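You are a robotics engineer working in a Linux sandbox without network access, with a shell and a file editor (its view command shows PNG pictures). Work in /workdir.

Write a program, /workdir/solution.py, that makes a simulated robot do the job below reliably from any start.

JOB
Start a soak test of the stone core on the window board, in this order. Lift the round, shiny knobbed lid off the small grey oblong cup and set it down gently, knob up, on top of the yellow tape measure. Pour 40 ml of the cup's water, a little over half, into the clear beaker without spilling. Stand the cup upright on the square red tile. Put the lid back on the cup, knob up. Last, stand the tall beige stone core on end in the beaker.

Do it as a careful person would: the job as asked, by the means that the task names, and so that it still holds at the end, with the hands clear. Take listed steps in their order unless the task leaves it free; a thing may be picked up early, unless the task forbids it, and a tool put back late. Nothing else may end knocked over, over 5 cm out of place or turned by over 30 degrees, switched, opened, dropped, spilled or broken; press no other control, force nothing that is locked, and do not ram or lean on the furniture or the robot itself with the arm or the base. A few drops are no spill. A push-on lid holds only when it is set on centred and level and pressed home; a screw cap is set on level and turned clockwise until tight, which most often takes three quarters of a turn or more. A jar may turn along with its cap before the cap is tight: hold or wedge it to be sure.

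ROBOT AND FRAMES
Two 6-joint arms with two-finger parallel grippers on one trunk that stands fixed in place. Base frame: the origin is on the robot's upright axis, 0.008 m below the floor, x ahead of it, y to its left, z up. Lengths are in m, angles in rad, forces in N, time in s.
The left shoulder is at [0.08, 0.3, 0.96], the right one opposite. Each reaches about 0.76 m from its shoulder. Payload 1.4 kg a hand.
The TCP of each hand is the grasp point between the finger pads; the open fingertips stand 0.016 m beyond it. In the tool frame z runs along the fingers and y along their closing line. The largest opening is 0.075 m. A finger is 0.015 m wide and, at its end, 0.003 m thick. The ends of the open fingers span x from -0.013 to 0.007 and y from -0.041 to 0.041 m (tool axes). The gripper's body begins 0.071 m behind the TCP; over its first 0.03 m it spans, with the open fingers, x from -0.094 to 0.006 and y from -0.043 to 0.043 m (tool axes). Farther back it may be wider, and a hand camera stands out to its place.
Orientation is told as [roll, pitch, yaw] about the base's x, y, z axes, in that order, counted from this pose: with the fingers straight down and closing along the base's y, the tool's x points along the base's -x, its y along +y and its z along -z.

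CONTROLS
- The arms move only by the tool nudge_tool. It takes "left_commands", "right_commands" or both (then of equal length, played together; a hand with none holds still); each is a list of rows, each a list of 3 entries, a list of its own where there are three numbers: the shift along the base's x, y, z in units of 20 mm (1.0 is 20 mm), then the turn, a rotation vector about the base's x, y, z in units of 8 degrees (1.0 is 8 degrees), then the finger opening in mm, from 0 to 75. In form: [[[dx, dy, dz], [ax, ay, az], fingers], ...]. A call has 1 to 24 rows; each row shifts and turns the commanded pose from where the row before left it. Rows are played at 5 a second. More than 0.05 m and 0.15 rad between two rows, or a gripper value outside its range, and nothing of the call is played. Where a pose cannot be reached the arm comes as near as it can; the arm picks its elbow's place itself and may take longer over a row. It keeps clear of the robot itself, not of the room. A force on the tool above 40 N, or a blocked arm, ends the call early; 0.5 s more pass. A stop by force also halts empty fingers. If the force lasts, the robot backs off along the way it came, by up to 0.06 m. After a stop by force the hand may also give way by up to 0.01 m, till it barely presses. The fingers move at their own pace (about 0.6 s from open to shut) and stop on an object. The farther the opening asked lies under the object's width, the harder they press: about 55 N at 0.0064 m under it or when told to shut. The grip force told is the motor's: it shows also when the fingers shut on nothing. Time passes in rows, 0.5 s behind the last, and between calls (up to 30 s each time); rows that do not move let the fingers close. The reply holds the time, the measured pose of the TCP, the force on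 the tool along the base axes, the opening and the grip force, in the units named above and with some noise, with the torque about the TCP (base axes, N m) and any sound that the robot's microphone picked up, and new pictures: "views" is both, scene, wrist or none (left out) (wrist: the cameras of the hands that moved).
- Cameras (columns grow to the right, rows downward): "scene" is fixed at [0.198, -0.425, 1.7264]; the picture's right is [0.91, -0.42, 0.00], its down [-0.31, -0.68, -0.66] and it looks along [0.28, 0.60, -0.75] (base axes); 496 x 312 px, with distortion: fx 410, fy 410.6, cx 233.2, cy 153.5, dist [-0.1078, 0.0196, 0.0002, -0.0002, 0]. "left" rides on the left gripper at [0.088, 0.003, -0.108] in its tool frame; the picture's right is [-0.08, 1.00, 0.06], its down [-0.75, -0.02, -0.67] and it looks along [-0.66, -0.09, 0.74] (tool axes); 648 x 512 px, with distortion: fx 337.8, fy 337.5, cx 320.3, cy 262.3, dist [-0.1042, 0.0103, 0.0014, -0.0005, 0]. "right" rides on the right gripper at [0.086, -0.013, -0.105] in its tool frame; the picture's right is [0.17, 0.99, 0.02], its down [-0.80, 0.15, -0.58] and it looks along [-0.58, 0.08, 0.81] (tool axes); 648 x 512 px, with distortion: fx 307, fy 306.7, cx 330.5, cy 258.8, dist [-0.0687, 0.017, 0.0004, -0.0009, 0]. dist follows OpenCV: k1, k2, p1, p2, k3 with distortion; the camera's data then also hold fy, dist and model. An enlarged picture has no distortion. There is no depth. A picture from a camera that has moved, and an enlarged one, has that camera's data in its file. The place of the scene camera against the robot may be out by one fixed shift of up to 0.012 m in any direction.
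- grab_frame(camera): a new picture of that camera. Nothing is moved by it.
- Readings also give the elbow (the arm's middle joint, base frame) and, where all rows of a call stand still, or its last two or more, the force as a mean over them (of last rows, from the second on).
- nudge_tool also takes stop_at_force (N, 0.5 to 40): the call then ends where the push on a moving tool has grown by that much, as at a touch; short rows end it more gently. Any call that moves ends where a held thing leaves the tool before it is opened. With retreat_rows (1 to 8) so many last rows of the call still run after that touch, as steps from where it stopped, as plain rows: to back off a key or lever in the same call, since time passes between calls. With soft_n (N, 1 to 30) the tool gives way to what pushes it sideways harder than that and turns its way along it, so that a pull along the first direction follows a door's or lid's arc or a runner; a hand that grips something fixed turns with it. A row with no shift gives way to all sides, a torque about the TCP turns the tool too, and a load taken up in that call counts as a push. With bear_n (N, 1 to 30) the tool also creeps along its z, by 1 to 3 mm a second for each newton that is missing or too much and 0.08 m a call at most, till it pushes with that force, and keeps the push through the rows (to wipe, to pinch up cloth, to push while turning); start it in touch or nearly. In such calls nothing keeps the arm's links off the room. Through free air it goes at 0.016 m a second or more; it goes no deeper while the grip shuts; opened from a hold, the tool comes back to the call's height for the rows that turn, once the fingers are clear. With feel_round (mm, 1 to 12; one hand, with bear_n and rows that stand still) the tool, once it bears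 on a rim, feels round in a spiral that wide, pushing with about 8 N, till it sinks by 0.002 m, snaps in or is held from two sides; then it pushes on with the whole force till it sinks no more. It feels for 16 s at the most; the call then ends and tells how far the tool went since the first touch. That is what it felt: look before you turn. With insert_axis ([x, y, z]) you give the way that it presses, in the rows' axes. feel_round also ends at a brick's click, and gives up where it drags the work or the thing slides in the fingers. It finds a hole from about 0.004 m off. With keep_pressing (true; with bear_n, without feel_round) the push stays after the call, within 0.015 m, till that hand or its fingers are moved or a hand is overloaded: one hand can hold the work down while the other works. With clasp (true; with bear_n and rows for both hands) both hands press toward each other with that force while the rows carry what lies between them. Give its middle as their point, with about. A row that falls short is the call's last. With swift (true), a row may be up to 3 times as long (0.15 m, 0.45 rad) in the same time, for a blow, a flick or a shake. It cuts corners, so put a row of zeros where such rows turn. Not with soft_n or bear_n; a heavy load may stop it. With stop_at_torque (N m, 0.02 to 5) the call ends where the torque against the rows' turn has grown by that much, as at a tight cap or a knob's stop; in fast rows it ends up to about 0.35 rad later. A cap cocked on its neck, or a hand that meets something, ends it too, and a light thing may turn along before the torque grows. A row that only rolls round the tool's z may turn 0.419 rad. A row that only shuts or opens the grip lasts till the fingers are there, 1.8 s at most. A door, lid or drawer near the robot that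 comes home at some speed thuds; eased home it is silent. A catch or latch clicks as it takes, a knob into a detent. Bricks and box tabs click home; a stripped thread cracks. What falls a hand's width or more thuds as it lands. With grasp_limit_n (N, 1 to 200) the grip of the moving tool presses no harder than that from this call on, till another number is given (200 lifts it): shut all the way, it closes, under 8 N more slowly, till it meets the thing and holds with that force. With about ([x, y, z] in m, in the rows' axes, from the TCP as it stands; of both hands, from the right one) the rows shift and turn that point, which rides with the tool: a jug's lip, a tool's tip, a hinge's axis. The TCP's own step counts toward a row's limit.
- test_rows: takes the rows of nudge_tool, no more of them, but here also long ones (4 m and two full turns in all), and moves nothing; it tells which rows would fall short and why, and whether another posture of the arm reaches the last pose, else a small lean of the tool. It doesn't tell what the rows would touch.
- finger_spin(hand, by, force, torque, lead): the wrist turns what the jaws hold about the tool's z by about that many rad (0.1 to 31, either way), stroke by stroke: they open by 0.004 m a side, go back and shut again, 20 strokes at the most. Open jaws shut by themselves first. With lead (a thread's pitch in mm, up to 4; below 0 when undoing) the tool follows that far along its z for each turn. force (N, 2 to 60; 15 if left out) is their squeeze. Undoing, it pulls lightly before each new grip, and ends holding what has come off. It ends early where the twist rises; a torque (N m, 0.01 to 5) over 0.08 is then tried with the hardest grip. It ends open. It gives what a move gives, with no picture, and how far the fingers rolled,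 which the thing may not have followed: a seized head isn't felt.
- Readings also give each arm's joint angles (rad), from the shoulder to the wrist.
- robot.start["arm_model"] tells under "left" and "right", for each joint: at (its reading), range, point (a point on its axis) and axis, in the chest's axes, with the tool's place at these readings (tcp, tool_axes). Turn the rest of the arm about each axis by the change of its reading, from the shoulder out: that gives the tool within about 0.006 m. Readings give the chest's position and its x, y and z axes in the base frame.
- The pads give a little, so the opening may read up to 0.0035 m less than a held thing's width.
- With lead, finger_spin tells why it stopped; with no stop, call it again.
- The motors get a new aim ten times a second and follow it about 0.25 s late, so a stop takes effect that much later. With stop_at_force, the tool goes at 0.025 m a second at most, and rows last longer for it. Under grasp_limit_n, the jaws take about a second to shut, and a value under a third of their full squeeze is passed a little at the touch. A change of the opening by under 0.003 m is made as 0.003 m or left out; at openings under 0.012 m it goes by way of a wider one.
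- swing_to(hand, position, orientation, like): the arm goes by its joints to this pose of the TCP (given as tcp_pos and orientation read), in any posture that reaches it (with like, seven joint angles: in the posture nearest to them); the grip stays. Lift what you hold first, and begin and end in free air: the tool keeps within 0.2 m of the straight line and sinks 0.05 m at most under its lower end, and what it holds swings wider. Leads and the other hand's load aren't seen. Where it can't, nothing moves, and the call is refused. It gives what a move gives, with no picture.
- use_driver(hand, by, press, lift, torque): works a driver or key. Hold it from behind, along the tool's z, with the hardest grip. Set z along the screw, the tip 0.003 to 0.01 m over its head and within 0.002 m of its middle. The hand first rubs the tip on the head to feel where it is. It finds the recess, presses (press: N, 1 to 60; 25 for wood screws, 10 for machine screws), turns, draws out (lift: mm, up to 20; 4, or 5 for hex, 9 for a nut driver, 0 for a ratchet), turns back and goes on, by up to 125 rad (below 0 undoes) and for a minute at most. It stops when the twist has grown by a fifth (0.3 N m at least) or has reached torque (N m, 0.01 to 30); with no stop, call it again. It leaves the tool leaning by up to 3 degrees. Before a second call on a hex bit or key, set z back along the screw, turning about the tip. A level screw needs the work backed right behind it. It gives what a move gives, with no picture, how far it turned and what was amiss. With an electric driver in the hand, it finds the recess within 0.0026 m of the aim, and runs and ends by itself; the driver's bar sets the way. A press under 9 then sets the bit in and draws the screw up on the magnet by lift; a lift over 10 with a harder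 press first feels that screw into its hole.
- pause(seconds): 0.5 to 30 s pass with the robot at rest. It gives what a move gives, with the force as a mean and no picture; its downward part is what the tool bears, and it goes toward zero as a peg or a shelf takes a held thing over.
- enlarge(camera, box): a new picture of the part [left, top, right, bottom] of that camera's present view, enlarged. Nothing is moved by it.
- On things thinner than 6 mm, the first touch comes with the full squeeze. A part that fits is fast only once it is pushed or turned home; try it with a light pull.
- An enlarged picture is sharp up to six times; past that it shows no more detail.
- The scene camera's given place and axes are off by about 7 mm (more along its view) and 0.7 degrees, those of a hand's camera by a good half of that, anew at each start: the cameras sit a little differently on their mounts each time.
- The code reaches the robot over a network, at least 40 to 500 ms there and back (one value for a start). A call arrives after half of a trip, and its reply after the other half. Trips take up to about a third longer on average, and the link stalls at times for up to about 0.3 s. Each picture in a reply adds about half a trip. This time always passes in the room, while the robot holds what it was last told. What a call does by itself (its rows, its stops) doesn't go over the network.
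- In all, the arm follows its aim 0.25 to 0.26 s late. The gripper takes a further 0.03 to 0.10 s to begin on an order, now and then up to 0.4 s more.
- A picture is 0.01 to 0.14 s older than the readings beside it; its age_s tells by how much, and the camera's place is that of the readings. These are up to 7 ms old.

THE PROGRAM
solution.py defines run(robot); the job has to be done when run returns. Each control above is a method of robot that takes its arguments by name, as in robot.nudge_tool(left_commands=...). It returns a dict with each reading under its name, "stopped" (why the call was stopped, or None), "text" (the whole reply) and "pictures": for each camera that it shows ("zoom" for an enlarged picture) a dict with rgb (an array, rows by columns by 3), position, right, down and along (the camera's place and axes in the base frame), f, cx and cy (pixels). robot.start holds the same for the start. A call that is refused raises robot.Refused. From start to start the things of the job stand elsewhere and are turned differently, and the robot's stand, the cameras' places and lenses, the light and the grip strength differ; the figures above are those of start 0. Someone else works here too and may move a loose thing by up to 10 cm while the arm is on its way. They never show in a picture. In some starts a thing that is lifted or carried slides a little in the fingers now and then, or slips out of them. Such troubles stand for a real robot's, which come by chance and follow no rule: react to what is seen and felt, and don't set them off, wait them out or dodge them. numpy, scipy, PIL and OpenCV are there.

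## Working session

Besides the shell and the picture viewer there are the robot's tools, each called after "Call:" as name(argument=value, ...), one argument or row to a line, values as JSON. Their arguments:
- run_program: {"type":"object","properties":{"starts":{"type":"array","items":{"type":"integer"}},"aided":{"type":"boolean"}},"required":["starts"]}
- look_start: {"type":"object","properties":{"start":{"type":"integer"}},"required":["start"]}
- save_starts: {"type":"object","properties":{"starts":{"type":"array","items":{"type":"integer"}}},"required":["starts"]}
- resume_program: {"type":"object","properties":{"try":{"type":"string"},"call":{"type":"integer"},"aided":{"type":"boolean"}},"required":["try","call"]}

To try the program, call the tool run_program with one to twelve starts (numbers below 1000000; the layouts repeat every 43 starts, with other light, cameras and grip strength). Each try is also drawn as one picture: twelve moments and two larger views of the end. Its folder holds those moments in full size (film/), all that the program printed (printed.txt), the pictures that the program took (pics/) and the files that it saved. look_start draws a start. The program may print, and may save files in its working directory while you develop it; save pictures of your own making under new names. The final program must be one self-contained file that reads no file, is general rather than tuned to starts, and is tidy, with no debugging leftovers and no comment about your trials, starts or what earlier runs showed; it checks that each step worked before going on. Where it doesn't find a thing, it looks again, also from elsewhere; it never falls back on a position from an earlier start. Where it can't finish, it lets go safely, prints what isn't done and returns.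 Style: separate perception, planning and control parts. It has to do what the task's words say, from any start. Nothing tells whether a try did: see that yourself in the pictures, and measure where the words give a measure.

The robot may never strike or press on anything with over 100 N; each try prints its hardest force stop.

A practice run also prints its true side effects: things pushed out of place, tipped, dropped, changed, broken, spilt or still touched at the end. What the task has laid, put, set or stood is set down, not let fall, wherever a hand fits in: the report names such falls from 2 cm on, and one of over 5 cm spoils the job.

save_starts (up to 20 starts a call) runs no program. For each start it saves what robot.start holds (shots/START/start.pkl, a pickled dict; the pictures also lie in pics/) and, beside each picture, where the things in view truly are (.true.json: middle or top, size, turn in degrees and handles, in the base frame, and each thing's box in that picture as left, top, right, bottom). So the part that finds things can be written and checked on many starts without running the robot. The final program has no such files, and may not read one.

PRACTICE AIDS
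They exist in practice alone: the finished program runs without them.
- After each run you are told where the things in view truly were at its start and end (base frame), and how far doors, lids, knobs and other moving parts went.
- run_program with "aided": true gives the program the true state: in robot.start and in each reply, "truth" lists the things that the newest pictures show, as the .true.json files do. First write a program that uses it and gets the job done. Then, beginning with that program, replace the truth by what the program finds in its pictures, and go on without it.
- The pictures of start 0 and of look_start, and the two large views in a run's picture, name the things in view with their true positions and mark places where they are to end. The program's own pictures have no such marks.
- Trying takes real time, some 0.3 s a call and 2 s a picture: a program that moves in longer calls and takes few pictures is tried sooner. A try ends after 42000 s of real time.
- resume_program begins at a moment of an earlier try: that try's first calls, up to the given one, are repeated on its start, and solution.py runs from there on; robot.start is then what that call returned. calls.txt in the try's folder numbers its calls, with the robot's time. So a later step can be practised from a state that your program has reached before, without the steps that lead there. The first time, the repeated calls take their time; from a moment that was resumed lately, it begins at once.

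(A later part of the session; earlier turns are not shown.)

View /workdir/tmp/a.png

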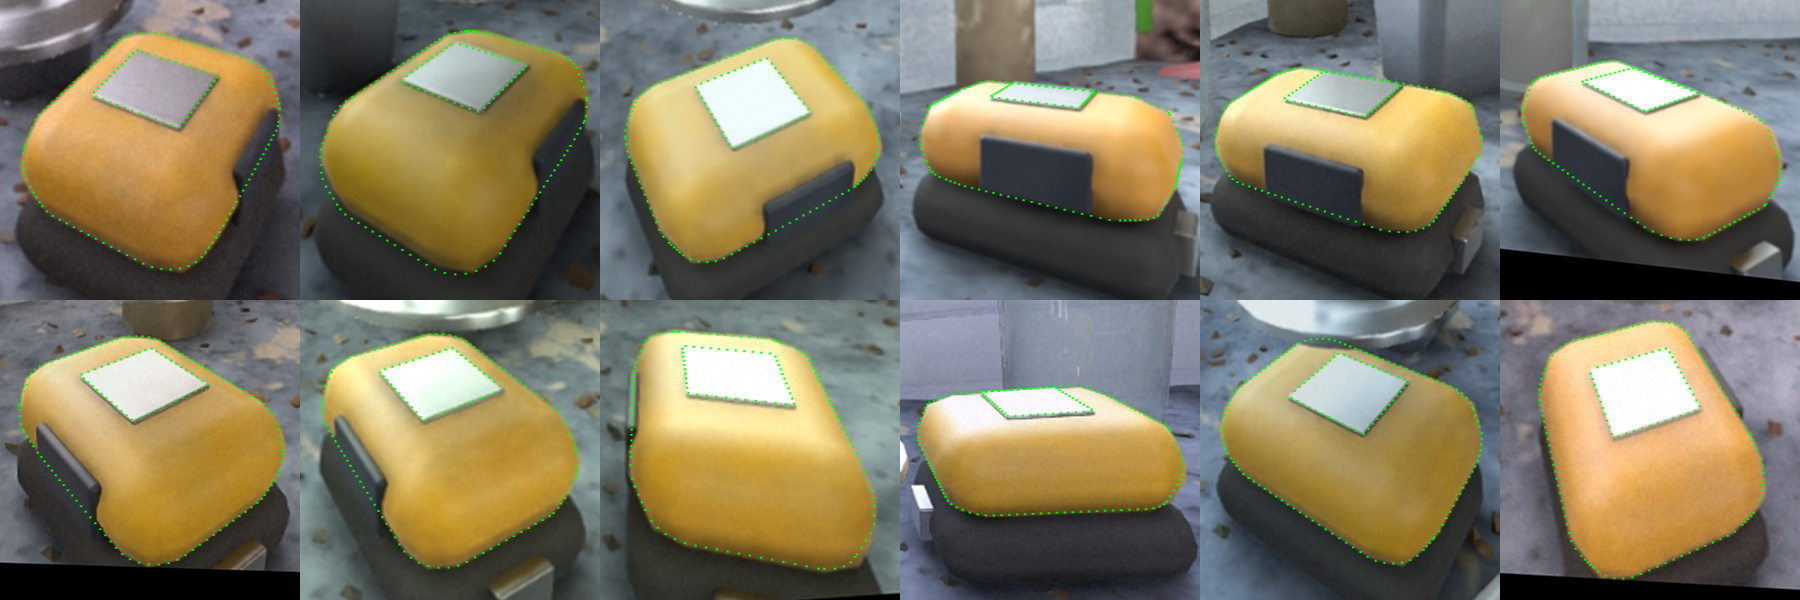

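```bash
cd /workdir && wc -l src/* && cat src/00_head.py src/25_things.py
```

```text
   39 src/00_head.py
  128 src/10_geometry.py
  166 src/20_robot.py
  167 src/25_things.py
  247 src/30_views.py
  222 src/35_board.py
  196 src/40_finding.py
  390 src/50_planning.py
  160 src/70_arm.py
  248 src/75_hand.py
  198 src/90_job.py
 2161 total
"""Start a soak test: lid aside, 40 ml into the beaker, cup on the tile, lid back, core in.

The parts, in order: geometry, models of the robot and the things, perception, planning,
control, and the job itself. Lengths are in m, angles in rad, poses are 4 x 4 matrices.
"""
from contextlib import contextmanager, suppress
from copy import copy
from dataclasses import dataclass, field, replace
from functools import cached_property, lru_cache, partial
from itertools import combinations, product, zip_longest

import cv2
import numpy as np
from numpy.linalg import inv, norm
from scipy.optimize import brentq
from scipy.signal import find_peaks
from scipy.spatial import ConvexHull
from scipy.spatial.transform import Rotation

DEG = np.pi / 180
ML = 1e-6
DOSE = 40 * ML
UP = np.array([0.0, 0.0, 1.0])


class Trouble(Exception):
    """A step did not work."""


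class BadGrip(Trouble):
    """A hand can't do its task with the grip that it has."""


class NoPlan(Trouble):
    """As things seem to stand, no hand can do a task."""


class NoOutlook(Trouble):
    """A hand can't go where its camera would show a thing."""
# ======================================================================================
# Models of the things
# ======================================================================================

def ring(height, half_length, half_width=None, radius=None, count=40):
    """A level circle, or a level oblong with round corners."""
    half_width, radius = half_width or half_length, radius or half_length
    angles = (np.arange(count) + 0.5) * 2 * np.pi / count
    outward = np.c_[np.cos(angles), np.sin(angles)]
    corners = np.sign(outward) * [half_length - radius, half_width - radius]
    return np.c_[corners + radius * outward / np.cos(np.pi / count), np.full(count, height)]


def edge_points(edges, spacing):
    """Points, tangents and shades along groups of straight edges, each (begins, ends, shade).

    The shade is 1 if an edge is lighter on its right, -1 if on its left, 0 if that isn't known.
    """
    begins, ends = (np.vstack([group[k] for group in edges]) for k in (0, 1))
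    shades = np.concatenate([np.full(len(group[0]), group[2]) for group in edges])
    lengths = norm(ends - begins, axis=1)
    run = np.cumsum(lengths)
    places = np.arange(spacing / 2, lengths.sum(), spacing)
    edge = np.searchsorted(run, places)
    tangents = (ends - begins)[edge] / lengths[edge, None]
    return ends[edge] - (run[edge] - places)[:, None] * tangents, tangents, shades[edge]


class Shape:
    """A thing's form, with the origin in the middle of its foot and x along its length.

    Each convex part is a stack of rings (mm). Lines are rings that show from above besides the
    parts' contours, each with its shade: 1 if it is lighter outside. Marks are the rings that
    the thing is first spotted by.
    """

    def __init__(self, parts, lines, marks, size=1.0):
        self.parts, self.lines, self.marks, self.size = parts, lines, marks, size
        self.meshes = [self.rings(part) for part in parts]
        self.hulls = [self.rings(part, 12).reshape(-1, 3) for part in parts]
        self.corners = np.vstack(self.hulls)
        self.skin = skin(self.corners, 0.03)
        self.height = self.corners[:, 2].max()
        self.round = len(marks[0]) == 2

    def rings(self, rows, count=40):
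        return np.array([ring(*np.multiply(row, self.size / 1000), count=count) for row in rows])

    def scaled(self, size):
        return Shape(self.parts, self.lines, self.marks, size)

    def outline(self, eye):
        """Points, tangents and shades of the edges that show from the eye."""
        edges = [(*pair, 0) for mesh in self.meshes for pair in self._contour(mesh, eye)]
        edges += [(line, np.roll(line, -1, 0), shade)
                  for line, shade in zip(self.rings(self.lines), self.lines.values())
                  if eye[2] > line[0, 2]]
        return edge_points(edges, 0.0025)

    @staticmethod
    def _contour(mesh, eye):
        beside = np.roll(mesh, -1, 1)
        normals = np.cross((beside - mesh)[1:], np.diff(mesh, axis=0))
        facing = (normals * (eye - mesh[1:])).sum(-1) > 0
        bands = np.vstack([eye[2] < mesh[0, :, 2], facing, eye[2] > mesh[-1, :, 2]])
        level, rising = bands[1:] != bands[:-1], facing != np.roll(facing, 1, 1)
        return (mesh[level], beside[level]), (mesh[:-1][rising], mesh[1:][rising])


LID = Shape([[(0.3, 33.7), (4, 34), (6.5, 28), (8.5, 6)], [(9, 4), (17, 4)],
             [(17.4, 5), (19.5, 9.4), (25, 9.4), (27, 6)]], {(4.2, 33.7): -1}, [(4, 34)])
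KNOB = Shape(LID.parts[1:], {}, LID.marks)
CUP = Shape([[(0, 39.3, 19.3, 5), (1.5, 42.7, 22.7, 8.3), (5, 44.2, 24.2, 9.8),
              (73.8, 50, 30, 11), (75, 49.2, 29.2, 10.2)]],
            {(74.7, 47.5, 27.5, 8.5): 1}, [(75, 48.7, 28.7, 10)])
BEAKER = Shape([[(0, 37.4), (89.5, 41)]],
               {(89.5, 37.5): 1, (89.5, 41): -1, (2.6, 35.1): -1}, [(89.5, 39.2), (2.6, 35.1)])
CORE = Shape([[(0, 27), (2.7, 27.7), (142.5, 27.7), (145, 25.2)]], {}, [(143, 27.3)])
TILE = Shape([[(0, 75, 75, 3), (17, 75, 75, 3), (19.5, 73, 73, 3)]], {}, [(18, 74.5, 74.5, 3)])
TAPE = Shape([[(0, 28, 21, 5), (4.6, 34, 28, 10), (12, 37.4, 29.4, 14.4),
               (37.6, 37.4, 29.4, 14.4), (47, 34.6, 26, 11.6), (52, 25, 17, 5)]],
             {(53, 13.6, 13.6, 1): 0}, [(54, 14, 14, 1), (44, 37, 29, 13)], 1.03)
SEARCHED = Shape([[(0, 80), (90, 80)]], {}, [(0, 80)])
BEAKER_FLOOR = 0.003


@dataclass(eq=False)
class Thing:
    """A thing of the job. While it is missing, its pose is where it was last seen.

    It counts as seen where its outline has the least support. Its mass is in kg. Its poor eyes
    are the camera places from which it didn't show well.
    """
    name: str
    shape: Shape
    least: float
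    mass: float = 0.0
    pose: np.ndarray = field(default_factory=pose)
    missing: bool = True
    poor_eyes: list = field(default_factory=list)

    @property
    def foot(self):
        return self.pose[:3, 3]

    @property
    def top(self):
        return apply(self.pose, self.shape.height * UP)

    @contextmanager
    def supposed(self, frame):
        """Let it stand elsewhere for a while, in thought."""
        self.pose, real = frame, self.pose
        try:
            yield
        finally:
            self.pose = real

    def solids(self, frame=None):
        """Its parts, where it stands or at another pose."""
        return [Solid(apply(self.pose if frame is None else frame, hull))
                for hull in self.shape.hulls]


class Hollow:
    """The inside of the cup, in the cup's frame."""

    FLOOR, RIM, SLOPE = 0.003, 0.075, 0.084
    # Water stops running while it still stands this high over the lip.
    MENISCUS = 0.002

    def __init__(self):
        self.rim = self.waterline(self.RIM)
        self.mouth = Solid(np.r_[self.rim - 0.01 * UP, self.rim + 0.01 * UP])

    def waterline(self, level):
        inward = (self.RIM - level) * self.SLOPE
        return ring(level, 0.0475 - inward, 0.0275 - inward, 0.0085 - inward / 5)

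    def volume(self, level, up=UP):
        """The volume under a level, which is counted along the direction that is up."""
        floor = self.waterline(self.FLOOR)
        begins, ends = np.r_[floor, floor], np.r_[self.rim, np.roll(floor, 1, 0)]
        first, second = begins @ up - level, ends @ up - level
        cut = first * second < 0
        shares = first[cut] / (first - second)[cut]
        wet = np.r_[floor[floor @ up < level], begins[cut] + shares[:, None] * (ends - begins)[cut]]
        return ConvexHull(wet, qhull_options="QJ").volume if cut.any() else 0.0

    def capacity(self, rotation):
        """What the cup keeps when it is tilted like this."""
        up = rotation[2]
        return self.volume(min((self.rim @ up).min() + self.MENISCUS, 0.9 * self.RIM * up[2]), up)

    def tilt_for(self, capacity, side):
        """How far the cup has to be tilted toward a side of its own to keep only so much."""
        return brentq(lambda tilt: self.capacity(about(1, tilt) @ about(2, -side)) - capacity,
                      25 * DEG, 88 * DEG, xtol=1e-4)

    def shows(self, eye, points):
        """Whether points in it show through its mouth."""
        rise = np.maximum(eye[..., 2:], self.RIM + 1e-3) - points[..., 2:]
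        crossings = points + (eye - points) * (self.RIM - points[..., 2:]) / rise
        return self.mouth.distance(crossings) < -0.002


HOLLOW = Hollow()
```

```bash
cd /workdir && cat src/30_views.py src/40_finding.py
```

```text
# ======================================================================================
# Perception: pictures, and fitting outlines to their edges
# ======================================================================================

class Lens:
    """A camera's projection."""

    def __init__(self, picture):
        self.focal = np.array([picture["f"], picture.get("fy", picture["f"])], float)
        self.centre = np.array([picture["cx"], picture["cy"]], float) - 0.5
        self.bend = [float(k) for k in picture.get("dist", np.zeros(4))[:4]]
        self.size = np.array(picture["rgb"].shape[1::-1])

    def _distort(self, flat):
        k1, k2, p1, p2 = self.bend
        x, y = flat[..., 0], flat[..., 1]
        r = x * x + y * y
        gain = 1 + r * (k1 + k2 * r)
        return np.stack([x * gain + 2 * p1 * x * y + p2 * (r + 2 * x * x),
                         y * gain + p1 * (r + 2 * y * y) + 2 * p2 * x * y], -1)

    def pixels(self, points):
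        """Pixels of points in the camera's frame; what lies behind falls outside the picture."""
        depth = np.maximum(points[..., 2], 0.5 * np.hypot(points[..., 0], points[..., 1]) + 1e-9)
        flat = self._distort(points[..., :2] / depth[..., None])
        return np.where((depth > points[..., 2])[..., None], -1e3, flat * self.focal + self.centre)

    def rays(self, pixels):
        """The lines of sight through pixels, in the camera's frame."""
        flat = seen = (pixels - self.centre) / self.focal
        for _ in range(10 if any(self.bend) else 0):
            flat = np.clip(flat + seen - self._distort(flat), -2, 2)
        return np.concatenate([flat, np.ones_like(flat[..., :1])], -1)

    def frames(self, pixels, border=3):
        """Whether pixels lie in the picture."""
        return ((pixels >= border) & (pixels < self.size - border)).all(-1)


def camera_pose(picture):
    """The camera's pose as a picture's data give it."""
    axes = np.column_stack([picture["right"], picture["down"], picture["along"]])
    return pose(picture["position"], Rotation.from_matrix(axes).as_matrix())


class View:
    """A picture from a hand's camera, with what is known of that hand."""

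    def __init__(self, picture, errors, posture):
        self.rgb = picture["rgb"]
        self.lens = Lens(picture)
        self.given = camera_pose(picture)
        self.errors, self.posture = errors, posture
        self.place()

    def place(self):
        """Work out the true poses of the camera and its tool from the errors known by now."""
        self.pose, self.tool = self.errors.correct(self.given, self.posture)

    def carried_to(self, tool):
        """The view, as if its tool had this pose."""
        view = copy(self)
        view.pose, view.tool = tool @ inv(self.tool) @ self.pose, tool
        return view

    @property
    def eye(self):
        return self.pose[:3, 3]

    def scale(self, point):
        """Pixels to the metre at a point."""
        return self.lens.focal[0] / norm(point - self.eye)

    @cached_property
    def tones(self):
        """The picture's smoothed logarithm, in which contrasts don't depend on the light."""
        return cv2.GaussianBlur(np.log(self.rgb.astype(np.float32) + 20), (0, 0), 0.7)

    def normals(self, points, tangents):
        """The directions in the picture that lie across edges, to their left."""
        along = self.project(points + 1e-4 * tangents) - self.project(points)
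        return along[..., ::-1] * [1, -1] / (norm(along, axis=-1, keepdims=True) + 1e-12)

    def project(self, points):
        return self.lens.pixels((points - self.eye) @ self.pose[:3, :3])

    def cast(self, rays, height):
        """Where lines of sight meet a level plane."""
        rays = rays @ self.pose[:3, :3].T
        return self.eye + rays * ((self.eye[2] - height) / np.maximum(-rays[..., 2:], 1e-3))

    def sees(self, points, screens=()):
        """Whether points show in the picture, hidden neither by the hand nor by the screens."""
        seen, into_tool = self.lens.frames(self.project(points)), inv(self.tool)
        for solid in screens:
            seen[seen] = ~solid.hides(self.eye, points[seen])
        for solid in hand_solids(round(self.posture.opening, 3)):
            seen[seen] = ~solid.hides(apply(into_tool, self.eye), apply(into_tool, points[seen]))
        return seen


def sample(image, pixels):
    """An image's values at a two-dimensional array of pixels."""
    return cv2.remap(image, pixels.astype(np.float32), None, cv2.INTER_LINEAR,
                     borderMode=cv2.BORDER_REPLICATE)


class EdgeProbe:
    """The picture's edges that lie across an expected outline, near each of its points."""

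    STEP = 0.5

    def __init__(self, view, outline, reach):
        points, tangents, shades = outline
        self.view, self.points = view, points
        self.pixels = view.project(points)
        self.normals = view.normals(points, tangents)
        along = self.normals[:, ::-1] * [1, -1]
        offsets = np.arange(-reach - 1, reach + 1.01, self.STEP)
        spots = self.pixels[:, None] + offsets[:, None] * self.normals[:, None]
        left, middle, right = (sample(view.tones, spots + shift * along[:, None])
                               for shift in (-1.5, 0, 1.5))
        change = np.gradient((left + middle + right) / 3, self.STEP, axis=1)
        across = norm(change, axis=2) * (change.sum(2) * shades[:, None] <= 0)
        askew = norm(right - left, axis=2) / 3
        before, here, after = across[:, :-2], across[:, 1:-1], across[:, 2:]
        peak = (here > before) & (here >= after)
        fine = 0.5 * (after - before) / np.maximum(2 * here - before - after, 1e-9)
        self.offsets = offsets[1:-1] + self.STEP * np.where(peak, fine, 0)
        self.weights = peak * here**2 / (here**2 + 0.03**2 + (3 * askew[:, 1:-1])**2)

    def nearest(self, expected, width):
        """For each point, the offset of the edges near the expected one, and their weight."""
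        weights = self.weights * np.exp(-0.5 * ((self.offsets - expected[:, None]) / width)**2)
        total = weights.sum(1)
        return (weights * self.offsets).sum(1) / (total + 1e-9), total

    def slopes(self, centre, freedoms):
        """How far each point moves across the outline (pixels) with each freedom."""
        moves = freedoms[:, None, :3] + np.cross(freedoms[:, None, 3:], self.points - centre)
        moved = self.view.project(self.points + 1e-3 * moves) - self.pixels
        return (moved * self.normals).sum(-1).T / 1e-3


@dataclass
class Fit:
    """A fitted pose, with three measures from 0 to 1.

    shown: the share of the outline in view. score: how clear and near the edges are along it.
    support: the share of it that has an edge, in the direction where that is least.
    """
    pose: np.ndarray
    shown: float = 0.0
    score: float = 0.0
    support: float = 0.0

    @property
    def merit(self):
        return self.score * self.support

    @classmethod
    def judged(cls, frame, shown, weights, normals):
        borne = normals[weights > 0.15]
        shares = np.linalg.solve(normals.T @ normals + 0.5 * np.eye(2), borne.T @ borne)
        return cls(frame, shown, np.minimum(weights, 1).mean(), np.linalg.eigvals(shares).real.min())


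def doubled(normals):
    """Directions as vectors of twice their angle, which are the same for both ways."""
    x, y = normals[..., 0], normals[..., 1]
    return np.stack([x * x - y * y, 2 * x * y], -1)


def grain(tones, blur):
    """The doubled direction across the edge at each pixel; nearly 1 long where it is clear."""
    tones = cv2.GaussianBlur(tones, (0, 0), blur)
    x, y = (cv2.Scharr(tones, -1, 1 - k, k, scale=blur / 32) for k in (0, 1))
    xx, yy, xy = (cv2.transform(a * b, np.ones((1, 3))) for a, b in ((x, x), (y, y), (x, y)))
    strength = xx + yy + 0.02**2
    return cv2.GaussianBlur(cv2.merge([(xx - yy) / strength, 2 * xy / strength]), (0, 0), blur)


class OutlineFitter:
    """Moves a frame until its outline lies on the edges in some views.

    outline(eye) gives points and tangents in the frame. Each row of freedoms is a step that the
    frame may take, as long as it is likely to be. Screens hide parts of it; None hides nothing.
    """

    def __init__(self, outline, views, freedoms, screens=()):
        self.outline, self.views, self.freedoms, self.screens = outline, views, freedoms, screens

    def fit(self, frame):
        """The best pose as far from the given one as the freedoms let it be."""
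        return max(self.refine(frame), self.refine(self._search(frame)), key=lambda fit: fit.score)

    def _sightings(self, frame):
        for view in self.views:
            points, tangents, shades = self.outline(apply(inv(frame), view.eye))
            points, tangents = apply(frame, points), tangents @ frame[:3, :3].T
            seen = (view.lens.frames(view.project(points)) if self.screens is None
                    else view.sees(points, self.screens))
            if seen.sum() >= 10:
                yield view, (points[seen], tangents[seen], shades[seen]), seen.mean()

    def _search(self, frame):
        """Try many poses, widely at first and then around the best."""
        random, best = np.random.default_rng(0), np.zeros(len(self.freedoms))
        reach = norm(self.freedoms[:, :3], axis=1).max()
        for spread in (1.0, 0.3):
            tries = best + spread * random.standard_normal((400, len(best)))
            moves = nudged(frame, tries @ self.freedoms) @ inv(frame)
            scores = -0.2 * (tries**2).sum(1)
            for view, (points, tangents, _), _ in self._sightings(frame):
                points, tangents = points[::2], tangents[::2]
                blur = max(0.8, spread * reach * view.scale(frame[:3, 3]) / 7)
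                pixels = np.clip(view.project(apply(moves, points)), 0, view.lens.size - 1)
                (left, top), (right, bottom) = np.int32([pixels.min((0, 1)), pixels.max((0, 1))])
                found = sample(grain(view.tones[top:bottom + 2, left:right + 2], blur),
                               pixels - [left, top])
                scores += (found * doubled(view.normals(points, tangents))).sum((1, 2))
            best = tries[scores.argmax()]
        return nudged(frame, best @ self.freedoms)

    def refine(self, frame):
        """Draw each point of the outline to the edges next to it, by least squares."""
        fit, taken = Fit(frame), np.zeros(len(self.freedoms))
        for widths in ((2.5, 2.5, 2, 2, 1.5), (1.5, 1.2, 1, 1, 1)):
            sightings = list(self._sightings(frame))
            if not sightings:
                return fit
            probes = [EdgeProbe(view, outline, 6) for view, outline, _ in sightings]
            slopes = [probe.slopes(frame[:3, 3], self.freedoms) for probe in probes]
            step = np.zeros(len(taken))
            for width in widths:
                matrix, vector, found = np.eye(len(taken)), -taken, []
                for probe, slope in zip(probes, slopes):
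                    offsets, weights = probe.nearest(slope @ step, width)
                    found.append(weights)
                    weights = weights / (weights + 0.3)
                    matrix = matrix + slope.T @ (slope * weights[:, None])
                    vector = vector + slope.T @ (offsets * weights)
                step = np.linalg.solve(matrix, vector)
            frame, taken = nudged(frame, step @ self.freedoms), taken + step
            fit = Fit.judged(frame, max(shown for _, _, shown in sightings), np.concatenate(found),
                             np.vstack([probe.normals for probe in probes]))
        return fit
# ======================================================================================
# Perception: finding the things
# ======================================================================================

def stencil(mark, yaw):
    """The grain of a turned ring, to lay over the overhead grain."""
    corners = mark @ about(2, yaw).T
    points, tangents, _ = edge_points([(corners, np.roll(corners, -1, 0), 0)], 0.0005)
    half = int(abs(corners[:, :2]).max() / COARSE.step) + 3
    columns, rows = np.round(points[:, :2] / COARSE.step).astype(int).T + half
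    directions = doubled(tangents).mean(0) - doubled(tangents)
    image = np.zeros((2 * half + 1, 2 * half + 1, 2), np.float32)
    np.add.at(image, (rows, columns), directions / len(points))
    return cv2.GaussianBlur(image, (0, 0), 0.6)


def spot(shape, views, foot, area, count):
    """The likeliest poses of an upright shape with its foot at a height, by its marks."""
    yaws = [0] if shape.round else np.arange(0, 180, 7.5) * DEG
    scores = np.zeros((len(yaws), *area.shape), np.float32)
    for mark in shape.rings(shape.marks):
        edges = cv2.split(overhead_grain(views, foot + mark[0, 2]))
        for score, yaw in zip(scores, yaws):
            for image, kernel in zip(edges, cv2.split(stencil(mark, yaw))):
                score += cv2.filter2D(image, -1, kernel, borderType=cv2.BORDER_CONSTANT)
    best = scores.max(0)
    rows, columns = np.nonzero(area & (best == cv2.dilate(best, np.ones((9, 9)))))
    return [pose(COARSE.places(np.array([columns[k], rows[k]]), foot),
                 about(2, yaws[scores[:, rows[k], columns[k]].argmax()]))
            for k in np.argsort(-best[rows, columns])[:count]]


def gauge(view, cup):
    """How much water stands in the upright cup, by the highest clear waterline in a view."""
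    freedoms = np.diag([0.001, 0.001, 0.001, 0.002, 0.002, 0.01])
    frame = OutlineFitter(cup.shape.outline, [view], freedoms).refine(cup.pose).pose
    levels, scores = np.arange(HOLLOW.FLOOR + 0.001, 0.6 * HOLLOW.RIM, 0.0002), []
    for level in levels:
        corners = HOLLOW.waterline(level)
        points, tangents, shades = edge_points([(corners, np.roll(corners, -1, 0), -1)], 0.001)
        seen = HOLLOW.shows(apply(inv(frame), view.eye), points) & view.sees(apply(frame, points))
        scores.append(0)
        if seen.sum() >= 15:
            outline = apply(frame, points[seen]), tangents[seen] @ frame[:3, :3].T, shades[seen]
            probe = EdgeProbe(view, outline, 4)
            telling = probe.slopes(cup.foot, np.eye(6)[[2]])[:, 0]**2
            scores[-1] = np.average(probe.nearest(np.zeros(seen.sum()), 1.2)[1], weights=telling)
    peaks = find_peaks(scores, height=max(0.2, 0.6 * max(scores)), prominence=0.05)[0]
    return HOLLOW.volume(levels[peaks[-1]]) if len(peaks) else 0.0


def slides(view, shape, grip, count):
    """The likeliest poses of a shape that has slid far between the fingers."""
    def score(frame):
        points, tangents, _ = shape.outline(apply(inv(frame), view.eye))
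        points, tangents = apply(frame, points), tangents @ frame[:3, :3].T
        return len(points) and np.mean(
            sample(edges, view.project(points)[None]) * doubled(view.normals(points, tangents)))

    edges, up = grain(view.tones, 4), grip[:3, 2]
    ahead, down, tilt = grid(np.arange(-0.018, 0.019, 0.006), np.arange(-0.012, 0.029, 0.004),
                             np.arange(-24, 25, 4) * DEG)
    moved = shifted(grip, np.outer(ahead, np.cross([0, 1, 0], up)) - np.outer(down, up))
    return sorted(pose(rotation=about(1, tilt)) @ moved, key=score)[-count:]


def seat(view, thing, grip):
    """A held thing's pose in the tool frame: as it was, unless a view shows that it slid.

    None if it doesn't show near there.
    """
    view, shape = view.carried_to(np.eye(4)), thing.shape
    freedoms = np.diag([0.004, 0.0005, 0.004, 0.015, 0.06, 0.015])
    freedoms[3:, :3] = np.cross(freedoms[3:, 3:], grip[:3, 3])
    fitter = OutlineFitter(shape.outline, [view], freedoms)
    fit = fitter.fit(grip)
    if fit.merit < 0.4:
        fit = max(fit, *map(fitter.fit, slides(view, shape, grip, 8)), key=lambda each: each.merit)
    if fit.merit < 0.25:
        return None
    points = shape.outline(apply(inv(grip), view.eye))[0]
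    shift = view.project(apply(fit.pose, points)) - view.project(apply(grip, points))
    return fit.pose if norm(np.median(shift, 0)) > 3 else grip


class Scene:
    """The things on the board, kept up to date from every view."""

    def __init__(self, board):
        self.board = board
        self.tile = Thing("tile", TILE, 0.85)
        self.core = Thing("core", CORE, 0.7, mass=0.68)
        self.tape = Thing("tape measure", TAPE, 0.58)
        self.beaker = Thing("beaker", BEAKER, 0.48)
        self.lid = Thing("lid", LID, 0.6, mass=0.09)
        self.cup = Thing("cup", CUP, 0.55, mass=0.16)
        self.things = [self.lid, self.cup, self.tape, self.core, self.beaker, self.tile]

    def screens(self, *ignored):
        """What may hide a thing."""
        return [solid for thing in self.things
                if not (thing.missing or thing in ignored or thing is self.beaker)
                for solid in thing.solids()]

    def obstacles(self, *ignored):
        """What a hand has to keep clear of. A missing thing may stand anywhere near its place."""
        frame, tall = self.board.frame, (-0.4, 0.9)
        left = max(apply(inv(frame) @ thing.pose, thing.shape.corners)[:, 1].max()
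                   for thing in self.things)
        board = box((-0.005, 0.5), (0, 1.4), (-0.4, 0))
        window = box((BOARD_DEPTH, 0.6), (0, 1.4), tall)
        reveal = np.r_[box([0.06], (-0.7, 0.03), tall), box([0.3], (-0.7, 0.14), tall)]
        clutter = box((0.02, 0.3), (left + 0.005, 1.4), (0, 0.27))
        solids = [Solid(apply(frame, part)) for part in (board, window, reveal, clutter)]
        for thing in self.things:
            if thing.missing:
                around = np.r_[ring(0, 0.13, count=12), ring(thing.shape.height, 0.13, count=12)]
                solids.append(Solid(thing.foot + around))
            elif thing not in ignored:
                solids += thing.solids()
        return solids

    def discover(self, views):
        """Find all things in views from all round, and the size of the tape measure."""
        for thing in [self.beaker, *self.things, *self.things]:
            if thing.missing:
                self.find(thing, views)
        fits = {}
        for self.tape.shape in map(TAPE.scaled, np.arange(0.94, 1.13, 0.015)):
            fits[self.tape.shape] = self._fitter(self.tape, views).refine(self._grounded(self.tape))
        self.tape.shape = max(fits, key=lambda shape: fits[shape].score)
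        self.tape.pose = fits[self.tape.shape].pose

    def find(self, thing, views):
        """Look for a thing all over the board; tell whether it was found."""
        fitter = self._fitter(thing, views)
        if thing is not self.core and not self.beaker.missing:
            # The beaker's edges mustn't pass for those of something behind it.
            fitter.screens += self.beaker.solids()
        area = self.board.covers(COARSE.plane(self.board.height), 0.005)
        fits = [fitter.refine(frame) for foot in self._footings(thing)
                for frame in spot(thing.shape, views, foot, area, 3)]
        fits = [fit for fit in fits if fit.shown > 0.5 and fit.support > thing.least]
        if thing is self.lid:
            knob = self._fitter(replace(thing, shape=KNOB), views)
            fits = [fit for fit in fits if knob.refine(fit.pose).support > 0.45]
        if fits:
            thing.pose, thing.missing = max(fits, key=lambda fit: fit.score).pose, False
        return bool(fits)

    def update(self, view, held=None):
        """Learn from a new view; gives the things that it showed."""
        self.board.align(view, self.screens())
        seen = [thing for thing in self.things if thing is not held and self.check(thing, view)]
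        off = self.lid.foot - self.tape.top
        if not self.lid.missing and self.lid is not held and abs(off[2]) < 0.002:
            # The tape measure hardly shows under the lid, which marks its place instead.
            self.tape.pose = shifted(self.tape.pose, off * (norm(off) > 0.025))
            self.tape.missing = False
        return seen

    def check(self, thing, view):
        """Follow a thing in a view; tell whether it was seen."""
        if thing.missing:
            return self.find(thing, [view])
        fit = self._fitter(thing, [view]).fit(self._grounded(thing))
        # A far or low view tells little about how far off a thing stands.
        sight = thing.foot - view.eye
        doubt = 1 - min(0.5 * sight[2] / (sight @ sight), 1, key=abs)**2
        away = about(2, bearing(sight))[:, 0]
        frame = shifted(fit.pose, doubt * away * (away @ (thing.foot - fit.pose[:3, 3])))
        in_place = norm(frame[:3, 3] - thing.foot) < 0.007
        least = thing.least - in_place * (0.12 + doubt * max(thing.least - 0.5, 0))
        if fit.shown > (0.3 if in_place else 0.5) and fit.support > least:
            if not in_place or fit.shown > (0.8 if thing is self.tape else 0.45):
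                thing.pose = frame
            return True
        thing.missing = fit.shown > 0.5
        return thing.missing and self.find(thing, [view])

    def _fitter(self, thing, views):
        freedoms = np.diag([0.005, 0.005, 0.0003, 0, 0, 0 if thing.shape.round else 0.08])
        return OutlineFitter(thing.shape.outline, views, freedoms, self.screens(thing))

    def _footings(self, thing):
        """The heights at which a thing may stand."""
        tile, cup = TILE.height, CUP.height
        rises = {self.lid: [cup, self.tape.shape.height, tile + cup, 0, tile],
                 self.cup: [0, tile], self.core: [0, BEAKER_FLOOR]}
        return self.board.height + np.array(rises.get(thing, [0]))

    def _grounded(self, thing):
        """A thing's pose, set upright on the nearest footing."""
        footings = self._footings(thing)
        foot = footings[abs(footings - thing.foot[2]).argmin()]
        return pose([*thing.foot[:2], foot], about(2, bearing(thing.pose[:3, 0])))
```

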